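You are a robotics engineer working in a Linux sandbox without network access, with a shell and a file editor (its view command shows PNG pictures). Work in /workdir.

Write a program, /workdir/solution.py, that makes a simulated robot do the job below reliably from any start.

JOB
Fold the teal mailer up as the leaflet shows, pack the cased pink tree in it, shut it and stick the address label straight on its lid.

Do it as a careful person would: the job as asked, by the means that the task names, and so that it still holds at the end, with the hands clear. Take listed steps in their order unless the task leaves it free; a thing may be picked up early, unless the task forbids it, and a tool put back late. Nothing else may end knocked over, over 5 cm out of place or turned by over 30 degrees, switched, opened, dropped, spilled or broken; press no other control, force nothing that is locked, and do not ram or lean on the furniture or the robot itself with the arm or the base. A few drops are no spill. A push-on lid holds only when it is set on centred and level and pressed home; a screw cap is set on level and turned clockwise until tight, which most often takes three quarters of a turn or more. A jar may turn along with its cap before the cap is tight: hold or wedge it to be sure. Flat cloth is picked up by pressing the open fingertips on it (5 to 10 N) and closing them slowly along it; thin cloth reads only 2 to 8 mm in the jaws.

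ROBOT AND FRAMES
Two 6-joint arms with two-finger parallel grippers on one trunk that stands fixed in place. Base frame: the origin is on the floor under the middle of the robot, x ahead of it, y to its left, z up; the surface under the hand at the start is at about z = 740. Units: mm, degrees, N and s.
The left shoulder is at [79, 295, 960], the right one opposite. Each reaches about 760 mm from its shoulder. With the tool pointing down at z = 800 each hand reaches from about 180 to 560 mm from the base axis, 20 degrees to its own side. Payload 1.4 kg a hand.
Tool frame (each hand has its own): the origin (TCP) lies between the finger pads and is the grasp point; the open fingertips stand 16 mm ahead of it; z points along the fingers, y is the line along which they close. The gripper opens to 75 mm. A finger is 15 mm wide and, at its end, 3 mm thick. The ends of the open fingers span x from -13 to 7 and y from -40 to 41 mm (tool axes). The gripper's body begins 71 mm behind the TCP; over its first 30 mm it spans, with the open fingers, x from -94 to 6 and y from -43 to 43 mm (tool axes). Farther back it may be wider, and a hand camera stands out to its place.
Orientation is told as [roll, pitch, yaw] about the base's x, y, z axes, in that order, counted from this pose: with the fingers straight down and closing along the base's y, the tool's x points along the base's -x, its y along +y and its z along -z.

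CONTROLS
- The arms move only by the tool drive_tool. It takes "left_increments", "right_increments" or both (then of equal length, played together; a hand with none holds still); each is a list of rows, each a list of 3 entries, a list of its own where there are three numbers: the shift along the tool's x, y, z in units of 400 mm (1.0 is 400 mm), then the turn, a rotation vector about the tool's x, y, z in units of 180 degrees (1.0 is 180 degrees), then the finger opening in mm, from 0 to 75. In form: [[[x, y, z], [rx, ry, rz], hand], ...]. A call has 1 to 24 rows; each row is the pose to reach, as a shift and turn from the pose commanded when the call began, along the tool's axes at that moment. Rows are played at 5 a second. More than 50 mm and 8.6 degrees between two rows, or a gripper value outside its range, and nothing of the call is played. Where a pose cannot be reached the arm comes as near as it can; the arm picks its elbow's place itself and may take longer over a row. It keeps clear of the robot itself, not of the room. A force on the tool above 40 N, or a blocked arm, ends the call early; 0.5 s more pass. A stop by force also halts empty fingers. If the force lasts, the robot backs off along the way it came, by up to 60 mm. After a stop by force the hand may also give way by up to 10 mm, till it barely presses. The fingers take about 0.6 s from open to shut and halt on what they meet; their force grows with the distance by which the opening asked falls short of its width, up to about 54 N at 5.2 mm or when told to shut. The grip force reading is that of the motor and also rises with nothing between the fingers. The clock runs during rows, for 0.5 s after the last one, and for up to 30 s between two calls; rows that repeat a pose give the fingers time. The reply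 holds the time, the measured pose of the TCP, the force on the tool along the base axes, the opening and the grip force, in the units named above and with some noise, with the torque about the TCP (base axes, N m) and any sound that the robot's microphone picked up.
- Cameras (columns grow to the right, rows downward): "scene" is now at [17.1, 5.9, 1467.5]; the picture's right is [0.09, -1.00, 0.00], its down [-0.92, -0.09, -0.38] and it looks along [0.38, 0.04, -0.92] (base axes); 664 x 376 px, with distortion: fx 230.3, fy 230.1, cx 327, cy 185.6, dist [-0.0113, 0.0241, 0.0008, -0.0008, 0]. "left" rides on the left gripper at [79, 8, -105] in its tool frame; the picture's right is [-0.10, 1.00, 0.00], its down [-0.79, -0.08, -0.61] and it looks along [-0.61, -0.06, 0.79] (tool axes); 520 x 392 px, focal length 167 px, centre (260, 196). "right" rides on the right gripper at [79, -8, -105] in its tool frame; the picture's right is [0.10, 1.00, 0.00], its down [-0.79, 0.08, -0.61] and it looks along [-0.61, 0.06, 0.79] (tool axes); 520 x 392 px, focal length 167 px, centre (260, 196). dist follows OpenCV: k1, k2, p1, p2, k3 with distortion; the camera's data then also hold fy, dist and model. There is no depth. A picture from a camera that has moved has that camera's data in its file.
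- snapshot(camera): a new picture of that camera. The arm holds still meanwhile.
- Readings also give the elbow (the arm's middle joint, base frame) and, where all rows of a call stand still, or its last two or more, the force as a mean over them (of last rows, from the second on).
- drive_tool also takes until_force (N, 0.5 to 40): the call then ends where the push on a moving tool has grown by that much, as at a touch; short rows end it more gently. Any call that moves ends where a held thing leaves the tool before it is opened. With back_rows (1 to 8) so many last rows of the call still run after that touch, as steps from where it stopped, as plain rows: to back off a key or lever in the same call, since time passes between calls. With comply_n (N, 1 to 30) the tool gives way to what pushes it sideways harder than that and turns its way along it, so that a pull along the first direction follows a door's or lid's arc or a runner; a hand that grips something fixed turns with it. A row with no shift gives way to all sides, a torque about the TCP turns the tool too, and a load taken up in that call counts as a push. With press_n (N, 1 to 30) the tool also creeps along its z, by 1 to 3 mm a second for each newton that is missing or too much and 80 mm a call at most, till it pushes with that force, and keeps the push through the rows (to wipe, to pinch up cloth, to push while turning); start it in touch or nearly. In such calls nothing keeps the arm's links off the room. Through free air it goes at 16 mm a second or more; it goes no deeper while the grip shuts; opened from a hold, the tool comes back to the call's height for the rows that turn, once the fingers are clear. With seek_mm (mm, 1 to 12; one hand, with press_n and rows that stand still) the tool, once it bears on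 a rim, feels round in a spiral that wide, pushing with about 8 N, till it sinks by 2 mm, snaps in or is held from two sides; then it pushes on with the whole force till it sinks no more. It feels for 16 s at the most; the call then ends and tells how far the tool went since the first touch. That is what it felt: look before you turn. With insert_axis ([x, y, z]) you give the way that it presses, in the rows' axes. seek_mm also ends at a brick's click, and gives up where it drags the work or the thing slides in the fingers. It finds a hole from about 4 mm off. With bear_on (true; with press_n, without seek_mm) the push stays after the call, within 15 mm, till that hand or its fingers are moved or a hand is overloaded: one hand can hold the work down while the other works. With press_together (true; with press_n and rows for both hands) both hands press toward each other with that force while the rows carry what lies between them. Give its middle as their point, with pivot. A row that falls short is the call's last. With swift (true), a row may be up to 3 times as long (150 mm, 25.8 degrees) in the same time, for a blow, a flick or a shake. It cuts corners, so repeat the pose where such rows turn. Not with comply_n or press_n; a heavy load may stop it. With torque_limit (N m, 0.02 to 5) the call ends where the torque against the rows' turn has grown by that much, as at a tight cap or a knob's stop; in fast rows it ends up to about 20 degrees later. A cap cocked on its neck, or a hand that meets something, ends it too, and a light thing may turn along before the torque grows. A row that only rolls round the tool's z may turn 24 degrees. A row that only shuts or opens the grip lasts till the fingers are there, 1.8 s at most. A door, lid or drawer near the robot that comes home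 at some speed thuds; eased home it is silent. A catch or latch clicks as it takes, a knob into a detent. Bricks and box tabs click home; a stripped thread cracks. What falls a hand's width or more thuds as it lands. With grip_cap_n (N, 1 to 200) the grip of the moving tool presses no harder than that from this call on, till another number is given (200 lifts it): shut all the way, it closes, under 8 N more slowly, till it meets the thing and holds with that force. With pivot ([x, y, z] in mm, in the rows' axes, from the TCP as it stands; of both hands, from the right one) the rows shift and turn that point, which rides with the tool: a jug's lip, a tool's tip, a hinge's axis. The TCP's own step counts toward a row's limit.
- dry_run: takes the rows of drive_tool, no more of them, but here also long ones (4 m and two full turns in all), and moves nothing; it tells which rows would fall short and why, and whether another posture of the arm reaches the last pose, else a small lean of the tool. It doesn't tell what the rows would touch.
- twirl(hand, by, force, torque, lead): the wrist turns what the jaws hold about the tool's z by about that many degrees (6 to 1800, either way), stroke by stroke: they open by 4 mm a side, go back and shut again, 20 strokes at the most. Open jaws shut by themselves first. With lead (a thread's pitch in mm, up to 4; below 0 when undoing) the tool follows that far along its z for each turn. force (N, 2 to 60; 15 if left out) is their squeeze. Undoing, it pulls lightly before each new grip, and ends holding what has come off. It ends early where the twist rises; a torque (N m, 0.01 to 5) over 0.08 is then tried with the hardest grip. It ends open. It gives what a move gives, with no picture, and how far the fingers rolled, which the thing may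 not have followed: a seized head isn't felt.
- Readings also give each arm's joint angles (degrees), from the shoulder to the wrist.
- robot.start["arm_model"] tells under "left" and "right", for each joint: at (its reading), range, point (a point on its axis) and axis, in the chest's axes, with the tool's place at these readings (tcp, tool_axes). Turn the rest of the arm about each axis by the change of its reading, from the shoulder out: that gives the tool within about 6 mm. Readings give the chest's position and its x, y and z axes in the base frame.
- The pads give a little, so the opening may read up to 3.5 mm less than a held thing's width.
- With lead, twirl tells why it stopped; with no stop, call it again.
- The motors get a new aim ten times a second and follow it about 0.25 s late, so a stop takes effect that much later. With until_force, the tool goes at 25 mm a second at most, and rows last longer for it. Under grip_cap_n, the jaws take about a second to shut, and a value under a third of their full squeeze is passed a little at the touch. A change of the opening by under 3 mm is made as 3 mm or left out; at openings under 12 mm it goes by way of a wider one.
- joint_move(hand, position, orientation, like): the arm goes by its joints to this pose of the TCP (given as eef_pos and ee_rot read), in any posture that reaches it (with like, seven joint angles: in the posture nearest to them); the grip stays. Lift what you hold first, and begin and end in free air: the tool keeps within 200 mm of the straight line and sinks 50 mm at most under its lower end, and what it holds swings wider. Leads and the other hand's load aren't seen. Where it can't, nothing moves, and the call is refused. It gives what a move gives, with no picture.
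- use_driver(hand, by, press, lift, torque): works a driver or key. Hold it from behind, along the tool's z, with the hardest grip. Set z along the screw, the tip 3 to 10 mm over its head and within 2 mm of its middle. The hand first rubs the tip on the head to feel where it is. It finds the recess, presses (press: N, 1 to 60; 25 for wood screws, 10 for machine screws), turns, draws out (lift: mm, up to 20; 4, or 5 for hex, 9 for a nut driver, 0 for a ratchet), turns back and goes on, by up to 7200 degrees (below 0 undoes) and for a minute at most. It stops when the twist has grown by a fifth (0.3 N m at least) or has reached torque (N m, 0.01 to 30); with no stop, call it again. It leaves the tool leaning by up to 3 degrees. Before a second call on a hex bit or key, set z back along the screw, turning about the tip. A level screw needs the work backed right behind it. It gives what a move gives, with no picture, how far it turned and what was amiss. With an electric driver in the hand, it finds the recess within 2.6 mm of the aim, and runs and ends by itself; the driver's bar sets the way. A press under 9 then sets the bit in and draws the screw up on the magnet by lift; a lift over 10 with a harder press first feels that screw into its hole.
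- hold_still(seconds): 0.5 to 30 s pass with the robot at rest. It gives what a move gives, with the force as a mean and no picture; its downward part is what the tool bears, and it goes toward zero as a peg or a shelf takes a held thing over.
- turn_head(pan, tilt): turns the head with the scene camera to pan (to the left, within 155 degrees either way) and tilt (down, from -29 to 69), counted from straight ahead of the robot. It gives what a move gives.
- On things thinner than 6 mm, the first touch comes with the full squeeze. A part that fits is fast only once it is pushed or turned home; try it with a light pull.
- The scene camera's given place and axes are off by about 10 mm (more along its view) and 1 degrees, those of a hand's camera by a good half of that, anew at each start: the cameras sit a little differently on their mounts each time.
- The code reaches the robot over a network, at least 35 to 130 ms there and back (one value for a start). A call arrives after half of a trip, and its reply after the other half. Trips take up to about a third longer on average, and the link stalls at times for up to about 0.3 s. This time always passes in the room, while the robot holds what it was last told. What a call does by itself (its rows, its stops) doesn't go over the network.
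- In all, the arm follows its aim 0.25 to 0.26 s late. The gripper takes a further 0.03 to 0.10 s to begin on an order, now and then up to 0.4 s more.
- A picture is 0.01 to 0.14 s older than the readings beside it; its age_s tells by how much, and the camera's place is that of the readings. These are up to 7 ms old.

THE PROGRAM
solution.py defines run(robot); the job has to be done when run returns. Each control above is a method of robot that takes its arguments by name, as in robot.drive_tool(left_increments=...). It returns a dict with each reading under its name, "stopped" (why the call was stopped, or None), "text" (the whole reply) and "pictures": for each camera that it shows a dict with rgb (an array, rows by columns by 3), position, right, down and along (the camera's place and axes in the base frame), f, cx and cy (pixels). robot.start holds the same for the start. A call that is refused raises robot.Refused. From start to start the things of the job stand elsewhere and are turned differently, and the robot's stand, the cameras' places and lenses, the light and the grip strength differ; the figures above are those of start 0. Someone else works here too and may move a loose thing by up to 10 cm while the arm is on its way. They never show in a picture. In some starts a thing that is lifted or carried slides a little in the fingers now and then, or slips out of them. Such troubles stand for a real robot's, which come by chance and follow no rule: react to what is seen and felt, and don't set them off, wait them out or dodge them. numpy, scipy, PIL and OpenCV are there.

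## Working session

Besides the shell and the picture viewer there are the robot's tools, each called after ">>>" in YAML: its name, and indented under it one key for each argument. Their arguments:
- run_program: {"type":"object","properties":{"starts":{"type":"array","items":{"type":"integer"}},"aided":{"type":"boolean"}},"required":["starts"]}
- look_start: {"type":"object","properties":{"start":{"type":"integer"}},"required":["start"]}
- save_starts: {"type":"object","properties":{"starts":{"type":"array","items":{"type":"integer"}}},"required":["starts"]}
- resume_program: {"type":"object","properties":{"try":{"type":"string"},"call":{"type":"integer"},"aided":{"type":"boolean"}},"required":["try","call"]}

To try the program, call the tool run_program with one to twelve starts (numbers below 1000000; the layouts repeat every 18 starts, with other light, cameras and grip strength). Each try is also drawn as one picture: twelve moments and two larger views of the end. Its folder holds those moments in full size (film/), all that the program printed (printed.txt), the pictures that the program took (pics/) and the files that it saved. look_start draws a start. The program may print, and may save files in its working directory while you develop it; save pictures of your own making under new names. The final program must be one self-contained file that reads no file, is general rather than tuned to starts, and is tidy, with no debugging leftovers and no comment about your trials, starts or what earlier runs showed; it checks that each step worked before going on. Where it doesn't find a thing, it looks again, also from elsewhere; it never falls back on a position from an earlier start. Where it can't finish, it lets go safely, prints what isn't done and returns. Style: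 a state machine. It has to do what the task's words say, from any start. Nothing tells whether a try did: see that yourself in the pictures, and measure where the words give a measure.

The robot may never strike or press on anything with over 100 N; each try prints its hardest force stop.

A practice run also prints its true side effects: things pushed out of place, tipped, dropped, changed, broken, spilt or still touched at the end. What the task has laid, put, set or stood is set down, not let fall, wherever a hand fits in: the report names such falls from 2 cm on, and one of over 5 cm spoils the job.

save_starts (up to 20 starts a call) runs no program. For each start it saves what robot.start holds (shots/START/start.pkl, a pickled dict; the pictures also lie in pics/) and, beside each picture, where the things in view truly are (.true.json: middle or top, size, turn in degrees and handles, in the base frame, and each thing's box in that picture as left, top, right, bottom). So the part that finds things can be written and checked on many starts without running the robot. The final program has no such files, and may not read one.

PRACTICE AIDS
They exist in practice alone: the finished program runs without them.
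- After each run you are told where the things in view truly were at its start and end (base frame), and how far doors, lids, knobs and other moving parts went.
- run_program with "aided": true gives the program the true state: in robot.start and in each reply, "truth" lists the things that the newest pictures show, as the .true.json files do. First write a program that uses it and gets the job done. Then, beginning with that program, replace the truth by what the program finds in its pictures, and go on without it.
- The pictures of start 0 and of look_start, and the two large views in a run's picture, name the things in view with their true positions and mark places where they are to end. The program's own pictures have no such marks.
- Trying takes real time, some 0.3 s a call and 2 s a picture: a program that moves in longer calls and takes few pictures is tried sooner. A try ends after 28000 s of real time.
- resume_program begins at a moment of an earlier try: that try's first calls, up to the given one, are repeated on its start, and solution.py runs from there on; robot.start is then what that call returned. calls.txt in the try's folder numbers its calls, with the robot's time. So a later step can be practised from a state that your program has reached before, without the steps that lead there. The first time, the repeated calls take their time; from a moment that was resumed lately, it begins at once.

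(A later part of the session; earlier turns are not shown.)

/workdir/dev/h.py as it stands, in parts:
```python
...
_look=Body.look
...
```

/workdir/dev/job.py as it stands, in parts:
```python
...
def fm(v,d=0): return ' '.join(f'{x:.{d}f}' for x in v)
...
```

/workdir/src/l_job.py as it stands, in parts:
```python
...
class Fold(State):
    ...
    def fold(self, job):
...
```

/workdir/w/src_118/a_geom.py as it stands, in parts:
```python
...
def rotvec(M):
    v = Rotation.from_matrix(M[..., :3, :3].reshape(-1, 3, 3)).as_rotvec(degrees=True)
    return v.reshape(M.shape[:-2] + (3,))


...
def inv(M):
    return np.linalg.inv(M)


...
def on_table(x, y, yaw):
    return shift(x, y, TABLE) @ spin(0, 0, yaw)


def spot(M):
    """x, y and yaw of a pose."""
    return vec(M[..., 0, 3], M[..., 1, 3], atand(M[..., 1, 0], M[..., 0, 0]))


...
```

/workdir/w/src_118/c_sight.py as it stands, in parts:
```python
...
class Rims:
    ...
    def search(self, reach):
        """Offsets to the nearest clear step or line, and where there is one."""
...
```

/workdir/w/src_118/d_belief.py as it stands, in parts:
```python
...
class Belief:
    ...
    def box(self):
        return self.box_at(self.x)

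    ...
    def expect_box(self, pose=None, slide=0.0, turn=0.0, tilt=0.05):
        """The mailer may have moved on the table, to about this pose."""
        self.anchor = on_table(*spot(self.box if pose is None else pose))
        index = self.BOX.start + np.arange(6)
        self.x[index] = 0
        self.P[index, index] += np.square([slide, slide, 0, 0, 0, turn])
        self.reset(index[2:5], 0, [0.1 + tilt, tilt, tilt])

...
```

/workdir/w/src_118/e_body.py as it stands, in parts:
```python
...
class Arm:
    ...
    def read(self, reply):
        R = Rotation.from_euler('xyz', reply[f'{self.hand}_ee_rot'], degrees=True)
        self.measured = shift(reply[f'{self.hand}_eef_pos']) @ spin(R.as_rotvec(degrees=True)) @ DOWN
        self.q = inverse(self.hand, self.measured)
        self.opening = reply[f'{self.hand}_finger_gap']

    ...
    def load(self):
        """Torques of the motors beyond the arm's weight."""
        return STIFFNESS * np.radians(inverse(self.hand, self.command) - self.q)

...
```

```bash
cd /workdir; grep -n "clicked" src/e_body.py; cat > dev/t92.py <<'E'
"at which step the tabs click"
import re,glob,sys,os
for d in sorted(sum((glob.glob('/workdir/runs/'+p) for p in sys.argv[1:]),[])):
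    if not os.path.exists(d+'/log.txt'): continue
    L=open(d+'/log.txt').read().split('\n'); start=0
    for i,l in enumerate(L):
        if l.startswith('##'):
            seg=L[start:i]; start=i+1
            if re.search(r'press the \w+ side',l) and any('press_home' in x for x in seg): print('     press',l.split()[-1])
            if re.search(r'close the \w+ side',l):
                h='l' if 'left' in l else 'r'
                k=[x for x in seg if re.match(rf'\d+ {h} ',x) and 'close_side' in x]
                j=next((j for j,x in enumerate(k) if 'gap 0>' in x),None)
                if j is None: continue
                pre=[x for x in seg if 'LOOK' in x and int(x.split()[0])<int(k[0].split()[0])][-1]
                post=[x for x in seg if 'LOOK' in x and int(x.split()[0])>int(k[j].split()[0])]
                S=h.upper(); g=lambda t:' '.join(re.findall(S+r'(?:outer|top|inner) (\S+)/',t))
                s=' '.join((re.search(r'gap 0>(\S+)',x)[1]+'/'+re.search(r'err \[.*? .*? (\S+)\]',x)[1].split('.')[0]) if 'gap 0>' in x else '|' for x in k[j:])
                print(d.split('/')[-1].replace('start',''),S,'pre',g(pre),':',s,': post',g(post[0]) if post else '',l.split()[-1])
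E
python3 dev/t92.py '11[0-8]_*' | cut -c1-250
```

```text
95:        self.random, self.clicked = np.random.default_rng(0), False
106:        self.clicked |= any(line.startswith('heard') and 'click' in line for line in reply['text'].splitlines())
111_36 L pre 12 53 15 : 50.7/-2 51.7/-1 | | 11.1/-4 9.7/-10 9.7/-9 8.8/-21 12.0/-23 | | 10.8/-7 10.5/-8 10.6/-8 9.5/-20 11.8/-23 | | | | : post ? 27 74 False
111_39 L pre 13 56 17 : 10.8/-5 10.0/-8 10.4/-8 9.2/-18 12.8/-19 12.0/0 | | : post 90 79 100 True
111_39 R pre 24 54 19 : 11.6/1 10.4/-1 10.0/-1 8.8/-11 14.4/-12 14.0/-0 | | : post 90 80 99 True
111_79 L pre 11 52 14 : 58.0/9 58.1/8 | | 58.0/9 58.0/7 | | 58.0/9 58.0/7 | | | | : post ? 29 63 False
111_79 L pre 43 29 63 : 12.0/-3 9.5/-5 9.5/-5 8.6/-16 12.9/-19 | | 12.0/-12 9.3/-14 10.4/-15 9.5/-29 13.9/-32 | | 10.1/-10 10.1/-14 10.1/-14 8.9/-27 12.7/-29 | | | | : post ? 37 71 False
111_79 L pre 49 37 71 : 10.8/-2 9.1/-5 9.1/-5 8.7/-16 13.5/-18 | | 10.8/-5 9.7/-9 9.7/-9 8.9/-21 14.2/-23 | | 9.9/-6 10.3/-11 10.4/-11 9.3/-22 12.7/-27 | | | | : post ? 37 72 True
     press False
111_79 L pre 48 31 72 : 10.3/-3 9.3/-6 9.3/-6 8.7/-16 13.5/-18 | | 9.9/-5 10.3/-9 10.3/-9 9.3/-22 13.3/-24 | | 9.9/-6 10.8/-11 10.6/-11 9.3/-24 12.5/-26 | | | | : post ? 37 72 False
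111_79 L pre 48 37 71 : 10.8/-2 9.5/-5 9.5/-5 8.6/-15 13.9/-16 | | 11.0/-7 10.1/-12 10.1/-12 8.7/-24 13.9/-25 | | 10.3/-7 9.5/-13 9.5/-13 8.6/-25 10.4/-28 | | | | : post ? 37 72 False
111_79 L pre 48 37 72 : 10.8/-3 9.7/-6 9.7/-6 8.6/-17 13.5/-18 | | 11.2/-6 9.7/-10 9.7/-10 8.7/-21 13.1/-23 | | 10.6/-6 9.5/-11 9.5/-11 8.7/-23 11.2/-26 | | | | : post ? 37 72 False
111_79 L pre 48 36 71 : 11.6/-3 9.9/-4 9.9/-4 8.9/-15 13.7/-18 | | 11.0/-6 9.9/-8 9.9/-8 8.9/-22 14.6/-24 | | 9.9/-7 10.4/-9 10.6/-9 9.7/-25 14.1/-27 | | | | : post ? 37 72 False
112_20 L pre 17 57 18 : 11.0/0 9.9/-4 9.9/-4 8.6/-14 14.5/-15 | | 11.2/-2 9.9/-7 9.9/-7 8.8/-18 15.0/-19 | | 9.9/-3 10.1/-11 10.1/-11 8.8/-22 15.0/-23 14.3/1 | | : post 90 79 101 True
112_20 R pre 38 : 3.5/-5 4.4/-11 4.6/-11 2.9/-19 7.7/-19 | | 4.2/-6 4.4/-11 5.1/-11 3.1/-20 8.6/-22 | | 4.0/-5 4.4/-11 4.4/-11 2.6/-19 7.5/-19 | | | | : post ? False
112_20 R pre 39 : 0.0/-1 0.0/2 0.0/2 0.0/-17 0.0/-24 | | 0.0/-3 0.0/-1 0.0/-1 0.0/-18 0.0/-26 | | 0.0/-3 0.0/-0 0.0/-0 0.0/-18 0.0/-26 | | | | : post ? False
112_20 R pre 42 : 0.0/-0 0.0/-0 0.0/-0 0.0/-16 0.0/-24 | | 0.0/-2 0.0/-0 0.0/-0 0.0/-17 0.0/-26 | | 0.0/-4 0.0/-0 0.0/-0 0.0/-18 0.0/-27 | | | | : post ? False
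112_20 R pre 31 : 0.0/-2 0.0/-0 0.0/-0 0.0/-14 0.0/-16 | | 0.0/-2 0.0/-0 0.0/-0 0.0/-14 0.0/-16 | | 0.0/-2 0.0/-0 0.0/-0 0.0/-14 0.0/-16 | | | | : post ? False
112_20 R pre 31 : 0.0/-1 0.0/-1 0.0/-1 0.0/-13 0.0/-15 | | 0.0/-2 0.0/-0 0.0/-0 0.0/-14 0.0/-15 | | 0.0/-2 0.0/-0 0.0/-0 0.0/-14 0.0/-16 | | | | : post ? False
112_20 R pre 31 : 0.0/-0 0.0/0 0.0/0 0.0/-13 0.0/-13 | | 0.0/-0 0.0/-1 0.0/-1 0.0/-13 0.0/-13 | | 0.0/-1 0.0/-1 0.0/-1 0.0/-13 0.0/-13 | | | | : post ? False
112_20 R pre 31 : 0.0/-0 0.0/0 0.0/0 0.0/-11 0.0/-12 | | 0.0/-0 0.0/-0 0.0/-0 0.0/-12 0.0/-12 | | 0.0/-0 0.0/-0 0.0/-0 0.0/-12 0.0/-13 | | | | : post ? False
112_20 R pre 31 : 0.0/-0 0.0/-0 0.0/-0 0.0/-17 0.0/-27 | | 0.0/-3 0.0/-1 0.0/-1 0.0/-17 0.0/-27 | | 0.0/-4 0.0/-1 0.0/-1 0.0/-17 0.0/-27 | | | | : post ? False
112_20 R pre 31 : 0.0/1 0.0/0 0.0/0 0.0/-17 0.0/-27 | | 0.0/-4 0.0/-0 0.0/-0 0.0/-19 0.0/-27 | | 0.0/-4 0.0/-0 0.0/-0 0.0/-19 0.0/-27 | | | | : post ? False
112_22 L pre 19 57 17 : 11.4/-8 10.4/-11 10.4/-11 9.2/-20 12.8/-22 | | 10.2/-12 10.5/-16 11.7/-15 10.2/-30 13.8/-30 11.6/-0 | | : post 90 79 100 True
112_22 R pre 23 59 16 : 11.2/0 10.4/-1 11.1/-2 9.2/-14 11.6/0 : post  TROUBLE
112_22 R pre 90 82 98 : 11.2/-9 9.9/-12 9.5/-0 | | : post 90 82 97 True
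112_23 L pre 16 55 20 : 10.9/-2 9.7/-7 9.7/-7 8.8/-17 13.6/-19 | | 9.7/-7 9.7/-15 9.6/-15 8.9/-27 14.4/-28 | | 10.9/-9 9.7/-15 9.6/-15 9.0/-27 12.8/-28 | | | | : post ? 77 102 True
     press True
112_23 R pre 27 53 18 : 11.5/-1 10.2/-4 10.2/-4 8.8/-14 14.0/-15 13.7/0 | | : post 90 81 98 True
112_26 L pre 4 52 26 : 11.7/-3 9.7/-7 9.7/-7 8.7/-15 12.6/-16 | | 10.2/-10 9.5/-16 10.0/-16 9.2/-25 14.5/-28 | | 10.5/-10 9.5/-18 9.5/-17 8.8/-26 12.2/-28 | | | | : post ? 48 66 False
112_26 L pre 47 47 64 : 11.7/1 10.4/-4 10.4/-4 8.7/-12 14.5/-12 | | 11.9/-3 9.5/-8 9.5/-8 8.5/-17 14.5/-17 | | 10.2/-3 9.7/-13 9.7/-13 8.8/-22 13.8/-23 | | | | : post ? 49 66 False
112_26 L pre 47 47 64 : 10.5/1 10.9/-4 10.9/-4 8.8/-12 14.1/-13 | | 9.9/-2 9.9/-12 9.9/-12 8.7/-20 13.3/-21 | | 9.4/-4 9.5/-14 9.5/-14 8.7/-23 12.1/-24 | | | | : post ? 48 66 False
112_26 L pre 47 46 64 : 11.2/-2 10.0/-6 10.0/-6 9.0/-16 13.4/-16 | | 9.5/-4 9.5/-11 9.5/-11 9.0/-23 13.4/-24 | | 9.7/-5 10.0/-11 10.0/-11 9.2/-22 12.9/-26 | | | | : post ? 48 66 True
     press False
112_26 L pre 47 42 69 : 10.4/1 9.5/-3 9.5/-3 8.8/-13 12.9/-13 | | 10.2/0 10.0/-5 10.4/-5 9.5/-17 13.6/-17 | | 10.0/0 10.9/-5 10.9/-5 9.2/-17 12.4/-20 | | | | : post ? 48 66 False
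112_26 L pre 47 45 63 : 10.9/1 10.5/-4 11.1/-5 9.0/-14 13.6/-14 | | 9.7/-6 10.4/-16 10.4/-16 9.2/-28 14.5/-29 | | 9.9/-6 10.0/-16 10.4/-15 9.2/-28 13.8/-29 | | | | : post ? 48 66 False
112_26 L pre 47 46 64 : 11.4/-1 9.9/-6 9.9/-6 8.8/-15 12.9/-16 | | 9.4/-8 9.5/-15 9.5/-15 8.8/-29 13.8/-30 | | 10.0/-6 9.4/-14 9.4/-14 9.2/-25 13.3/-29 | | | | : post ? 48 67 False
112_26 L pre 47 46 64 : 11.6/-9 10.0/-13 10.0/-13 8.8/-23 12.2/-25 | | 11.2/-10 9.7/-15 9.7/-15 9.0/-25 12.8/-28 | | 10.4/-12 10.9/-14 10.9/-14 9.5/-27 12.2/-31 | | | | : post ? 48 66 True
     press False
112_26 L pre 51 44 68 : 11.9/-10 9.9/-13 9.9/-14 9.2/-23 11.6/-27 | | 10.9/-10 9.9/-15 9.9/-15 9.0/-26 12.9/-29 | | 11.1/-13 10.2/-15 10.2/-15 9.4/-29 11.7/-32 | | | | : post 90 70 109 True
     press True
112_26 R pre 9 60 19 : 11.9/-4 10.5/-7 10.5/-7 9.2/-17 13.6/-18 13.4/-0 | | : post 90 80 99 True
112_28 L pre 16 60 16 : 11.8/-8 10.1/-13 10.1/-13 9.1/-21 14.4/-23 | | 10.6/-10 9.6/-17 9.6/-17 9.1/-27 14.2/-28 | | 9.8/-8 9.6/-16 9.6/-16 8.9/-27 12.0/-29 | | | | : post ? 77 102 True
     press True
112_28 R pre 25 56 13 : 11.3/-2 11.0/-5 11.3/-5 9.4/-15 14.4/-17 13.9/-1 | | : post 90 80 99 True
112_54 L pre 16 53 20 : 10.6/-5 9.6/-9 9.6/-9 9.0/-20 12.8/-22 | | 9.9/-10 9.9/-16 9.9/-17 9.0/-27 13.8/-29 12.8/1 | | : post 90 79 100 True
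112_54 R pre 20 56 17 : 11.5/-2 10.6/-5 10.9/-5 9.3/-14 14.4/-15 14.1/-2 | | : post 90 81 98 True
112_70 L pre 19 58 15 : 11.1/-6 10.0/-11 10.0/-11 9.2/-21 13.3/-23 | | 10.7/-12 9.6/-15 9.6/-15 9.2/-28 14.1/-30 12.6/1 | | : post 90 80 100 True
112_70 R pre 24 56 14 : 11.5/-2 9.6/-5 9.6/-5 8.9/-13 13.7/-13 12.9/-2 | | : post 90 80 99 True
112_97 L pre 16 60 14 : 10.6/-5 9.7/-10 9.7/-10 9.0/-22 13.0/-23 | | 10.8/-11 9.7/-14 9.7/-14 9.2/-29 13.7/-31 12.6/0 | : post  TROUBLE
112_97 R pre 26 56 15 : 10.4/-0 10.3/-3 10.3/-3 9.0/-11 12.1/-12 11.2/-3 | | : post 90 80 99 True
113_45 L pre 24 55 15 : 11.0/-3 10.0/-8 10.0/-8 8.8/-16 12.8/-17 | | 11.2/-11 10.4/-15 10.4/-15 9.0/-25 14.4/-26 | | 10.0/-9 10.4/-14 10.4/-14 9.2/-25 12.6/-27 10.2/1 | | : post 90 80 99 True
113_45 R pre 26 60 14 : 11.8/-2 10.0/-4 10.4/-5 9.2/-16 14.6/-17 14.4/-1 | | : post 90 81 98 True
113_47 L pre 27 57 14 : 13.3/0 10.5/-3 11.2/-3 8.8/-15 12.2/-18 | | 10.9/-14 9.9/-17 9.9/-17 8.8/-28 13.3/-30 | | 9.9/-12 9.9/-18 9.9/-18 9.2/-29 12.2/-31 | | | | : post ? 76 103 True
     press True
113_47 R pre 24 54 13 : 11.6/-0 10.9/-4 10.9/-4 8.8/-13 13.3/-15 12.9/-0 | | : post 90 80 99 True
113_48 L pre 23 60 17 : 11.9/-3 10.5/-8 10.5/-8 9.2/-16 14.3/-16 | | 11.3/-6 10.0/-11 10.0/-11 9.2/-23 14.0/-24 | | 10.0/-6 10.5/-11 10.5/-11 9.2/-23 13.2/-24 | | | | : post ? 78 ? True
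     press True
113_48 R pre 26 50 20 : 10.8/3 10.3/0 10.3/0 8.9/-10 13.0/-11 12.4/-0 | | : post 90 79 100 True
113_49 L pre 24 58 17 : 11.4/-5 10.5/-9 10.5/-9 9.2/-20 13.5/-22 | | 10.0/-8 9.8/-14 10.9/-13 9.9/-26 14.8/-27 14.0/1 | | : post 90 80 100 True
113_49 R pre 22 42 20 : 11.2/-0 10.1/-3 10.1/-3 8.7/-12 13.8/-14 13.4/0 | | : post 90 79 100 True
115_115 L pre 24 58 14 : 11.5/-2 9.6/-5 9.6/-5 8.9/-16 13.3/-17 | | 10.4/-5 10.0/-11 10.4/-11 9.6/-22 14.8/-23 | | 10.0/-5 9.6/-13 9.6/-13 8.9/-23 12.9/-25 12.2/0 | | : post 90 80 100 True
115_115 R pre 19 46 19 : 11.5/-0 10.4/-4 10.4/-4 8.9/-11 14.8/-13 14.8/-2 | | : post 90 80 100 True
115_120 L pre 20 55 18 : 12.2/0 10.1/-3 10.4/-3 9.4/-12 14.0/-14 14.0/-1 | | : post 90 80 99 True
115_120 R pre 29 52 19 : 10.8/-0 10.1/-3 10.1/-3 9.4/-14 13.0/-17 11.9/-1 | | : post 90 80 99 True
115_131 L pre 45 -1 59 : 13.6/5 10.4/0 10.8/0 9.2/-9 12.8/-11 | | 11.2/-6 9.6/-10 9.6/-11 8.8/-21 14.4/-22 | | 11.2/-7 9.6/-13 9.6/-13 8.8/-23 12.4/-25 | | | | : post ? 34 73 False
115_131 L pre 48 34 73 : 11.2/0 10.0/-3 10.0/-3 8.4/-13 13.6/-15 | | 10.8/-11 9.6/-16 9.6/-16 8.8/-27 14.4/-28 | | 11.2/-13 9.6/-19 9.6/-19 8.8/-30 12.8/-32 | | | | : post ? 34 73 False
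115_131 L pre 51 34 73 : 11.2/-4 10.0/-8 10.0/-8 8.4/-18 13.2/-20 | | 11.2/-14 9.2/-19 9.2/-19 8.4/-29 14.8/-31 | | 11.2/-13 9.6/-18 9.6/-18 8.8/-29 13.2/-31 | | | | : post ? 35 73 False
115_131 L pre 48 34 73 : 11.2/-1 9.6/-4 9.6/-4 8.4/-14 12.4/-17 | | 11.2/-13 9.6/-18 10.0/-18 9.2/-28 13.6/-30 | | 10.4/-14 9.6/-18 9.6/-18 8.8/-29 11.6/-31 | | | | : post ? 35 73 False
115_131 L pre 50 34 73 : 11.2/1 9.6/-2 9.6/-2 8.4/-12 13.2/-14 | | 11.2/-8 9.6/-13 9.6/-13 8.8/-23 13.6/-25 | | 9.6/-11 9.6/-18 9.6/-18 8.8/-30 12.4/-31 | | | | : post ? 35 73 False
115_131 L pre 49 34 73 : 9.6/-3 9.2/-10 9.2/-11 8.4/-20 13.6/-21 | | 9.6/-3 9.6/-11 9.6/-11 8.8/-20 13.6/-23 | | 9.6/-4 10.0/-11 10.0/-11 8.8/-21 13.6/-22 | | | | : post ? 35 74 False
115_131 L pre 51 34 73 : 10.0/3 10.4/-2 10.4/-2 8.8/-11 14.4/-11 | | 10.8/2 10.0/-3 10.0/-3 8.4/-13 12.8/-14 | | 10.4/3 10.0/-3 10.0/-3 8.8/-13 13.6/-14 | | | | : post ? 35 74 False
115_51 L pre 24 56 14 : 11.9/-4 9.2/-8 9.2/-8 8.8/-19 13.2/-20 | | 11.0/-12 9.7/-17 9.7/-17 8.8/-28 15.0/-30 | | 10.3/-11 9.9/-16 9.9/-16 9.0/-27 12.3/-30 | | | | : post ? 72 107 True
     press True
115_51 R pre 25 49 20 : 11.4/-2 9.7/-5 9.7/-5 8.8/-15 12.8/-17 12.1/-1 | | : post 90 79 100 True
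118_131 L pre 26 52 14 : 12.0/-9 9.6/-13 10.0/-13 9.2/-23 13.2/-25 | | 11.6/-14 9.6/-19 10.4/-18 9.6/-29 13.2/-31 | | 11.6/-13 9.6/-19 9.6/-19 8.8/-28 12.4/-30 | | | | : post ? 71 108 False
118_131 L pre 90 72 107 : 10.8/-9 9.6/-11 9.6/-11 8.8/-21 12.0/-23 | | 10.8/-10 9.6/-12 9.6/-12 8.8/-22 12.8/-24 | | 10.8/-12 10.0/-14 10.0/-14 8.8/-24 11.6/-26 | | | | : post 90 78 102 False
118_131 L pre 90 78 102 : 11.2/-8 9.6/-10 9.6/-10 8.8/-21 12.8/-22 12.0/-0 | | : post 90 78 101 True
118_131 R pre 27 60 7 : 11.6/-0 10.4/-3 10.8/-4 9.2/-15 14.4/-16 14.4/-0 | | : post 90 81 98 True
118_145 L pre 33 51 18 : 10.5/-4 9.4/-7 9.4/-7 8.8/-20 13.3/-23 | | 9.9/-7 10.4/-11 10.2/-12 9.2/-28 15.3/-30 | | 10.0/-5 10.0/-8 10.9/-8 10.4/-24 14.1/-28 | | | | : post 90 78 101 True
     press True
118_145 R pre 59 24 : 0.0/-5 0.0/1 0.0/1 0.0/-31 0.0/-30 | | 0.0/-9 0.0/0 0.0/0 0.0/-30 0.0/-30 | | 0.0/-9 0.0/1 0.0/1 0.0/-30 0.0/-30 | | | | : post ? 24 False
118_150 L pre 19 54 15 : 11.5/-3 10.2/-8 10.2/-8 8.8/-17 14.2/-18 | : post  TROUBLE
118_150 L pre 49 48 63 : 11.2/2 10.5/-2 10.5/-2 8.8/-11 13.8/-11 | | 10.0/-5 9.8/-15 9.8/-15 8.8/-24 14.5/-25 | | 11.5/-8 9.5/-16 9.5/-16 8.5/-25 12.8/-27 | | | | : post ? 50 65 False
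118_150 L pre 48 48 63 : 11.0/0 10.0/-3 10.0/-3 8.5/-12 13.2/-13 | | 11.0/-6 9.8/-12 9.8/-12 8.8/-21 14.5/-22 | | 10.0/-4 9.5/-15 9.8/-15 9.0/-24 13.8/-25 | | | | : post ? 50 65 True
     press False
118_150 L pre 50 44 67 : 10.5/-0 10.0/-5 10.0/-5 8.8/-15 13.2/-16 | | 11.2/-4 10.0/-9 10.0/-9 9.0/-19 14.0/-20 | | 10.5/-4 9.5/-11 9.5/-11 9.0/-21 12.8/-22 | | | | : post ? 50 65 True
     press False
118_150 L pre 50 44 68 : 10.8/-0 10.2/-4 10.5/-4 9.0/-14 13.0/-15 | | 10.8/-5 9.8/-12 9.5/-12 9.0/-22 13.8/-23 | | 10.5/-7 10.0/-13 10.0/-13 9.2/-25 13.0/-27 | | | | : post ? 50 65 False
118_150 L pre 48 48 64 : 10.0/-9 9.5/-18 9.5/-18 8.8/-27 14.0/-29 | | 10.0/-8 9.5/-19 9.5/-19 8.8/-28 14.8/-29 | | 10.8/-9 9.8/-19 9.8/-19 9.0/-28 13.5/-30 | | | | : post ? 76 103 False
118_150 L pre 90 76 103 : 12.0/-4 9.8/-6 10.0/-6 9.0/-16 15.0/-17 | | 11.5/-4 9.5/-7 9.5/-7 8.5/-16 15.8/-17 | | 11.8/-6 9.8/-8 10.0/-8 9.0/-18 14.5/-19 | | | | : post 90 73 106 False
118_150 L pre 90 70 109 : 11.5/-1 10.5/-4 10.8/-4 9.0/-13 15.5/-13 | | 12.0/-0 11.0/-4 11.5/-4 9.0/-13 16.0/-13 | | 11.8/-0 10.2/-4 10.5/-4 8.8/-13 15.0/-14 | | | | : post 51 48 63 False
118_150 L pre 51 48 63 : 11.8/-3 10.2/-7 10.2/-7 8.8/-16 15.5/-17 | | 11.5/-3 9.5/-10 10.0/-10 9.0/-19 16.2/-21 | | 10.8/-3 9.8/-11 9.8/-10 8.8/-20 12.0/-22 | | | | : post 90 71 108 False
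118_150 L pre 90 71 108 : 11.5/-7 9.5/-10 9.8/-10 9.0/-19 15.2/-20 | | 12.0/-8 9.5/-11 9.5/-11 8.8/-20 15.0/-21 | | 12.0/-9 9.8/-13 9.8/-13 9.0/-22 14.2/-23 | | | | : post 87 61 73 True
     press False
118_150 L pre 47 44 68 : 0.0/-6 0.0/-3 0.0/-2 0.0/-27 0.0/-30 | | 0.0/-8 0.0/-4 0.0/-4 0.0/-30 0.0/-30 | | 0.0/-9 0.0/-4 0.0/-4 0.0/-30 0.0/-30 | | | | : post ? ? True
     press False
118_150 L pre 12 44 59 : 0.0/-7 0.0/-3 0.0/-3 0.0/-30 0.0/-30 | | 0.0/-9 0.0/-3 0.0/-3 0.0/-30 0.0/-30 | | 0.0/-8 0.0/-3 0.0/-3 0.0/-30 0.0/-30 | | | | : post ? ? ? True
     press False
     press False
118_150 L pre 42 33 71 : 15.0/5 11.2/1 11.2/1 9.0/-8 13.0/-9 | | 10.2/-6 9.5/-11 9.5/-11 8.8/-21 14.2/-22 | | 9.5/-8 9.5/-15 9.5/-15 8.8/-27 14.2/-29 | | | | : post ? 41 73 False
118_150 L pre 50 40 72 : 10.2/-0 10.0/-4 10.0/-4 9.0/-13 13.5/-14 | | 10.5/-4 9.8/-10 9.8/-10 9.0/-21 14.5/-22 | | 10.0/-6 9.8/-12 9.8/-12 9.5/-24 13.8/-26 | | | | : post ? 41 73 False
118_150 L pre 45 40 72 : 11.5/-2 9.8/-6 9.8/-6 8.8/-15 13.0/-17 | | 9.5/-8 9.5/-16 9.5/-16 8.8/-27 15.2/-28 | | 10.0/-9 9.2/-18 9.2/-18 8.8/-28 14.0/-29 | | | | : post ? 41 73 False
118_158 L pre 22 59 18 : 11.9/-3 9.6/-8 9.9/-8 9.0/-18 14.8/-19 | | 11.0/-5 9.6/-13 9.6/-13 8.7/-22 15.4/-23 | | 12.2/-6 9.9/-13 9.9/-13 9.0/-21 16.8/-22 | | | | : post ? 74 ? True
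     press True
118_158 R pre 25 54 13 : 11.9/0 10.4/-2 10.4/-2 9.0/-13 14.2/-14 14.2/1 | | : post 90 80 100 True
```

```bash
cd /workdir; for d in runs/111_start39 runs/11[2358]_*; do [ -f $d/log.txt ] || continue; echo -n "${d#runs/} "; for s in left right; do grep -B8 -m1 "close the $s side" $d/printed.txt | grep "use " | tail -1 | sed -E 's/  use (..) [-0-9]+ \[\[0, ([-0-9]+).*hold ([a-z]+).*/\1 \2 \3/' | tr '\n' ' '; done; n=$(grep -m1 "close_side" $d/log.txt | cut -d' ' -f1); awk -v n=$n '$1<n' $d/log.txt | grep LOOK | grep -o "front [0-9]*/" | tail -1; done; sed -n 100,215p src/e_body.py
```

```text
111_start39 ll -30 left rr -40 front front 80/
112_start20 ll -20 left rr -30 front front 81/
112_start22 ll -40 left rr -40 front front 82/
112_start23 ll -30 left rr -40 front front 81/
112_start26 ll -40 left rr -30 front front 80/
112_start28 ll -40 left rr -40 front front 81/
112_start54 ll -30 left rr -40 front front 81/
112_start70 ll -40 left rr -40 front front 81/
112_start97 ll -40 left rr -40 front front 81/
113_start45 ll -40 left rr -40 front front 81/
113_start47 ll -40 left rr -40 front front 81/
113_start48 ll -30 left rr -40 front front 81/
113_start49 ll -30 left rr -30 front front 81/
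115_start115 ll -30 left rr -30 front front 81/
115_start120 ll -40 left rr -40 front front 81/
115_start131 ll -40 left ll -20 left front 81/
115_start51 ll -40 left rr -40 front front 81/
118_start131 ll -40 left rr -40 front front 81/
118_start145 ll -40 left rr -40 front front 81/
118_start150 ll -40 left ll -30 left front 81/
118_start158 ll -20 left rr -30 front front 80/
            reply = getattr(self.robot, control)(**arguments)
        except self.robot.Refused as refusal:
            raise Trouble(f'{control} was refused: {refusal}')
        if 'time_s' in reply:
            for arm in self.arms.values():
                arm.read(reply)
        self.clicked |= any(line.startswith('heard') and 'click' in line for line in reply['text'].splitlines())
        return reply

    def tool(self, hand):
        arm = self.arms[hand]
        return self.belief.tool(hand, arm.q, arm.load)

    def aim(self, hand):
        return self.belief.tool(hand, self.arms[hand].goal)

    def balls_at(self, hand, q, gap, load=0):
        """Balls that cover an arm and what it holds."""
        (centres, radii), held = self.belief.balls(hand, q, gap, load), self.arms[hand].held
        return np.concatenate([centres, carry(self.belief.tool(hand, q, load), held[:, :3])], -2), np.r_[radii, held[:, 3]]

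    def balls(self, hand):
        arm = self.arms[hand]
        return self.balls_at(hand, arm.q, max(arm.opening, 0), arm.load)

    def wait(self, seconds):
        for part in np.diff(np.linspace(0, seconds, int(np.ceil(seconds / 30)) + 1)):
            self.call('hold_still', seconds=float(part))

    def play(self, tracks, rest=0, **options):
        """Play rows of (joint goals, openings, forces) for one hand or both; returns the replies' text."""
        commands, gaps = {}, {}
        for hand, (goals, openings, forces) in tracks.items():
            arm = self.arms[hand]
            q = loaded(hand, goals, arm.contact, forces) + arm.lead_rows(goals)
            commands[hand] = np.concatenate([[arm.command], forward(hand, np.clip(q, Q_MIN + 1, Q_MAX - 1))])
            gaps[hand] = np.clip(openings, 0, 75)
            arm.goal, arm.gap, arm.force = goals[-1], gaps[hand][-1], forces[-1]
        rows = []
        for i in range(len(goals)):
            count = max(row_count(C[i], C[i + 1], 48, 8.4) for C in commands.values())
            rows += [{hand: (blend(C[i], C[i + 1], (k + 1) / count), gaps[hand][i]) for hand, C in commands.items()}
                     for k in range(count)]
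        rows += rest * rows[-1:]
        text = ''
        for first in range(0, len(rows), 24):
            chunk = rows[first:first + 24]
            for hand in tracks:
                steps = inv(self.arms[hand].command) @ np.array([row[hand][0] for row in chunk])
                options[f'{hand}_increments'] = [
                    [(step[:3, 3] / 400).tolist(), (rotvec(step) / 180).tolist(), float(row[hand][1])]
                    for step, row in zip(steps, chunk)]
            reply = self.call('drive_tool', **options)
            text += reply['text']
            if reply['stopped'] or 'out of reach' in reply['text']:
                for hand in tracks:
                    self.arms[hand].adopt()
                reason = reply['stopped'] or 'out of reach'
                raise (Slip if 'left the tool' in reason else Trouble)(f'a move ended early: {reason}')
            for hand in tracks:
                self.arms[hand].command = chunk[-1][hand][0]
        return text

    def move(self, strokes, sliding=False, **options):
        """Move the tools along straight lines through the poses of their strokes. Where card is meant to be
        sliding in the fingers, a stop for that is passed over."""
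        for _ in range(4 * sliding):
            with suppress(Slip):
                return self.trace(strokes, **options)
            strokes = {hand: stroke.end() for hand, stroke in strokes.items()}
        return self.trace(strokes, **options)

    def trace(self, strokes, pace=20, turn=5, rest=0, **options):
        keys = {}
        for hand, stroke in strokes.items():
            arm = self.arms[hand]
            arm.contact = arm.contact if stroke.at is None else stroke.at
            gaps = np.full(len(stroke.poses), arm.gap) if stroke.gaps is None else stroke.gaps
            keys[hand] = (np.concatenate([[self.aim(hand)], stroke.poses]), np.r_[arm.gap, gaps],
                          np.vstack([arm.force, stroke.forces]))
        parts = {hand: [] for hand in keys}
        for i in range(len(stroke.poses)):
            count = max(max(row_count(poses[i], poses[i + 1], pace, turn), int(norm(forces[i + 1] - forces[i]) / 5))
                        for poses, _, forces in keys.values())
            t = np.arange(1, count + 1) / count
            for hand, (poses, gaps, forces) in keys.items():
                goals = self.belief.joints(hand, blend(poses[i], poses[i + 1], t))
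                if joint_margin(goals).min() < -6:
                    raise Trouble(f'the {hand} hand cannot follow its path')
                parts[hand].append((goals, gaps[i] + t * (gaps[i + 1] - gaps[i]),
                                    forces[i] + t[:, None] * (forces[i + 1] - forces[i])))
        return self.play({hand: [np.concatenate(p) for p in zip(*parts[hand])] for hand in parts}, rest, **options)

    def go(self, hand, poses, gap=None, force=(0, 0, 0), at=None, **options):
        return self.move({hand: Stroke(poses, gap, force, at)}, **options)

    def can_take(self, hand, pose, force):
        """Tells if the command for a pose and a force stays within the joints' range and off the trunk."""
        command = loaded(hand, self.belief.joints(hand, pose), TIP, force)
        return joint_margin(command) > 1.5 and (off_trunk(arm_balls(hand, command, 0)[0]) - RADII).min() > BERTH - 4

    def grip(self, hand, gap, rest=3, **options):
        arm = self.arms[hand]
        return self.play({hand: (arm.goal[None], np.array([gap]), arm.force[None])}, rest, **options)

    def settle(self, hand, pose=None, within=0.8):
        """In free air, trim the command until the fingertips are where they should be."""
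        arm = self.arms[hand]
        if pose is not None:
            self.go(hand, pose, rest=1)
        for _ in range(4):
            if norm(apply(arm.measured, TIP) - apply(forward(hand, arm.goal), TIP)) < within:
                return
            miss = arm.goal - arm.q
            arm.lead = np.clip(arm.lead + miss + 0.5 * FRICTION * np.sign(miss) * (abs(miss) > 0.08), -1.2, 1.2)
            self.grip(hand, arm.gap, rest=1)
```

```bash
cd /workdir/dev; export OMP_NUM_THREADS=1 OPENBLAS_NUM_THREADS=1; cat > t93.py <<'E'
"mid-close look with more doubt"
from job import *
import re
cases=[('113_start45',798,811),('113_start48',614,626),('113_start49',578,587),('115_start120',678,690),('115_start131',519,532),('115_start51',775,787),('118_start131',761,771),('118_start145',556,569),('118_start145',631,644),('118_start150',539,550),('118_start158',604,614),('115_start115',567,577)]
for d,n0,n in cases[int(sys.argv[1])::2]:
    T0=pickle.load(open(f'/workdir/runs/{d}/fit{n0:03d}.pkl','rb'))[3]; out=[]
    P=lambda T:on_table(*T['teal mailer']['centre'][:2],T['teal mailer']['yaw']+90)
    for opt in (None,(6,3.5,0.05),(6,3.5,1.5),(8,5,1.0)):
        b,_,v,T,fresh,_=pickle.load(open(f'/workdir/runs/{d}/fit{n:03d}.pkl','rb')); b.robot=None
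        want=b.belief.box@inv(P(T0))@P(T)
        if opt: b.belief.expect_box(None,*opt)
        f=h._look(b,views=v)
        tilt=rotvec(b.belief.box)[:2]
        out.append(f"{f.share:.2f}{'+' if f.good else '-'} [{fm(spot(inv(want)@b.belief.box))}] e{b.belief.fold('left front ear'):.0f}")
    print(d[:3],d[9:],n,' | '.join(out))
E
python3 t93.py 0 > /tmp/a0 & python3 t93.py 1 > /tmp/a1; wait; cat /tmp/a0 /tmp/a1; sed -n 285,317p ../src/e_body.py; grep -n "def review" -A16 ../src/*.py | cut -d- -f3- | cut -c1-160
```

```text
113 45 811 0.63+ [2 -2 -1] e88 | 0.65+ [2 -2 -1] e87 | 0.65+ [2 -2 -1] e89 | 0.61+ [3 -2 -1] e88
113 49 587 0.78+ [2 -2 1] e98 | 0.73+ [1 -2 0] e92 | 0.75+ [1 -1 0] e81 | 0.75+ [2 -2 1] e94
115 131 532 0.74+ [1 -2 -0] e84 | 0.73+ [1 -3 -0] e83 | 0.76+ [1 -2 -0] e80 | 0.76+ [1 -2 -0] e81
118 131 771 0.71+ [3 -4 -1] e89 | 0.73+ [4 -4 -1] e83 | 0.77+ [4 -3 0] e84 | 0.76+ [4 -3 0] e84
118 145 644 0.74+ [-0 1 -1] e88 | 0.74+ [-0 0 -1] e88 | 0.74+ [-1 1 -1] e81 | 0.71+ [-0 1 -0] e84
118 158 614 0.64+ [5 -6 -1] e106 | 0.64+ [5 -6 -1] e106 | 0.80+ [1 -1 -1] e88 | 0.80+ [1 -1 -1] e88
113 48 626 0.63+ [2 -3 -2] e122 | 0.64+ [2 -3 -2] e111 | 0.74+ [-1 -1 0] e79 | 0.73+ [-1 -1 0] e79
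115 120 690 0.61+ [3 -3 -1] e101 | 0.59+ [3 -3 -1] e101 | 0.68+ [3 -0 -0] e96 | 0.66+ [3 0 -0] e95
115 51 787 0.53+ [5 -2 -2] e71 | 0.53+ [5 -2 -2] e80 | 0.74+ [0 -0 -0] e84 | 0.69+ [1 -0 -0] e90
118 145 569 0.23- [14 15 -9] e75 | 0.62+ [2 -1 1] e86 | 0.64+ [0 -1 0] e77 | 0.63+ [-0 -0 1] e80
118 150 550 0.57+ [4 -4 -0] e106 | 0.56+ [4 -3 -0] e82 | 0.73+ [1 -3 1] e82 | 0.73+ [1 -3 1] e82
115 115 577 0.79+ [1 -1 1] e91 | 0.74+ [1 -2 1] e82 | 0.77+ [0 -0 1] e82 | 0.77+ [0 -1 1] e83
        start, end = arm.goal, self.belief.joints(hand, pose)
        if joint_margin(end) < 0:
            raise Trouble(f'the {hand} hand cannot reach its place')
        if gap < arm.gap - 3:
            self.grip(hand, gap, rest=2)
        q = self.free_way(hand, start, end, arm.opening if len(arm.held) else arm.gap)
        tools = forward(hand, np.vstack([start, q]))
        haste = np.clip(self.clearance(hand, q, arm.gap)[:, :2].min(1) / 45, 0.3, 1)
        effort = np.cumsum(np.maximum(norm(np.diff(tools[:, :3, 3], axis=0)) / 36,
                                      norm(rotvec(inv(tools[:-1]) @ tools[1:])) / 8) / haste)
        marks = np.linspace(0, effort[-1], int(effort[-1]) + 2)[1:]
        q = vec(*[np.interp(marks, np.r_[0, effort], column) for column in np.vstack([start, q]).T])
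        self.play({hand: (q, np.full(len(q), arm.gap), np.zeros((len(q), 3)))}, rest=1)
        if gap != arm.gap:
            self.grip(hand, gap, rest=2)

    def snapshot(self, camera):
        return View(self.call('snapshot', camera=camera)['pictures'][camera])

    def camera(self, name, view, x=None):
        """The true pose of the camera that took a picture just now."""
        if name == 'scene':
            return self.belief.scene(view.given, x)
        arm = self.arms[name]
        return self.belief.tool(name, inverse(name, view.given @ inv(arm.given_mount)), arm.load, x) @ arm.mount

    def both_arms(self):
        return joined(map(self.balls, SIDE))

    def sight(self, name, view):
        riding = np.concatenate([np.full(len(self.balls(hand)[1]), hand == name) for hand in SIDE])
        return view, partial(self.camera, name, view), np.repeat((0.3, 0.03) if name == 'scene' else (0.7, 0.15), 3), riding

../src/j_mover.py:68:    def review(self, guesses=()):
        """Look at the mailer, and search the table if it is not where it should be."""
        view, camera = self.overview()
        views = {'scene': view, **{hand: self.snapshot(hand) for hand in SIDE}}
        if not self.look(guesses=guesses, views=views).good:
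            found = find_mailer(view, camera, self.belief.folds, self.both_arms(), spot(self.belief.box), 60)
            self.belief.expect_box(found, 8, 4)
            if not self.look(guesses=guesses, views=views).good:
                raise Trouble('the mailer is not to be made out')

    def free_round(self, boxes, folds):
        """How far the mailer at these poses is from other things, or from tipping off the table."""
        points = apply(folded(folds)[RIM_PANEL[::5]], RIM[::5])
        support = carry(boxes, grid((-25, 25), (-60, 60), [0]))[..., 0].min(-1) - self.room.edge
        parts = (carry(part, points) for part in np.array_split(boxes, 1 + len(boxes) // 1000))
        things = [np.minimum(self.room.obstacles(part), beyond(PLATE, part)).min(-1) for part in parts]
        return np.minimum(np.concatenate(things), support)
```

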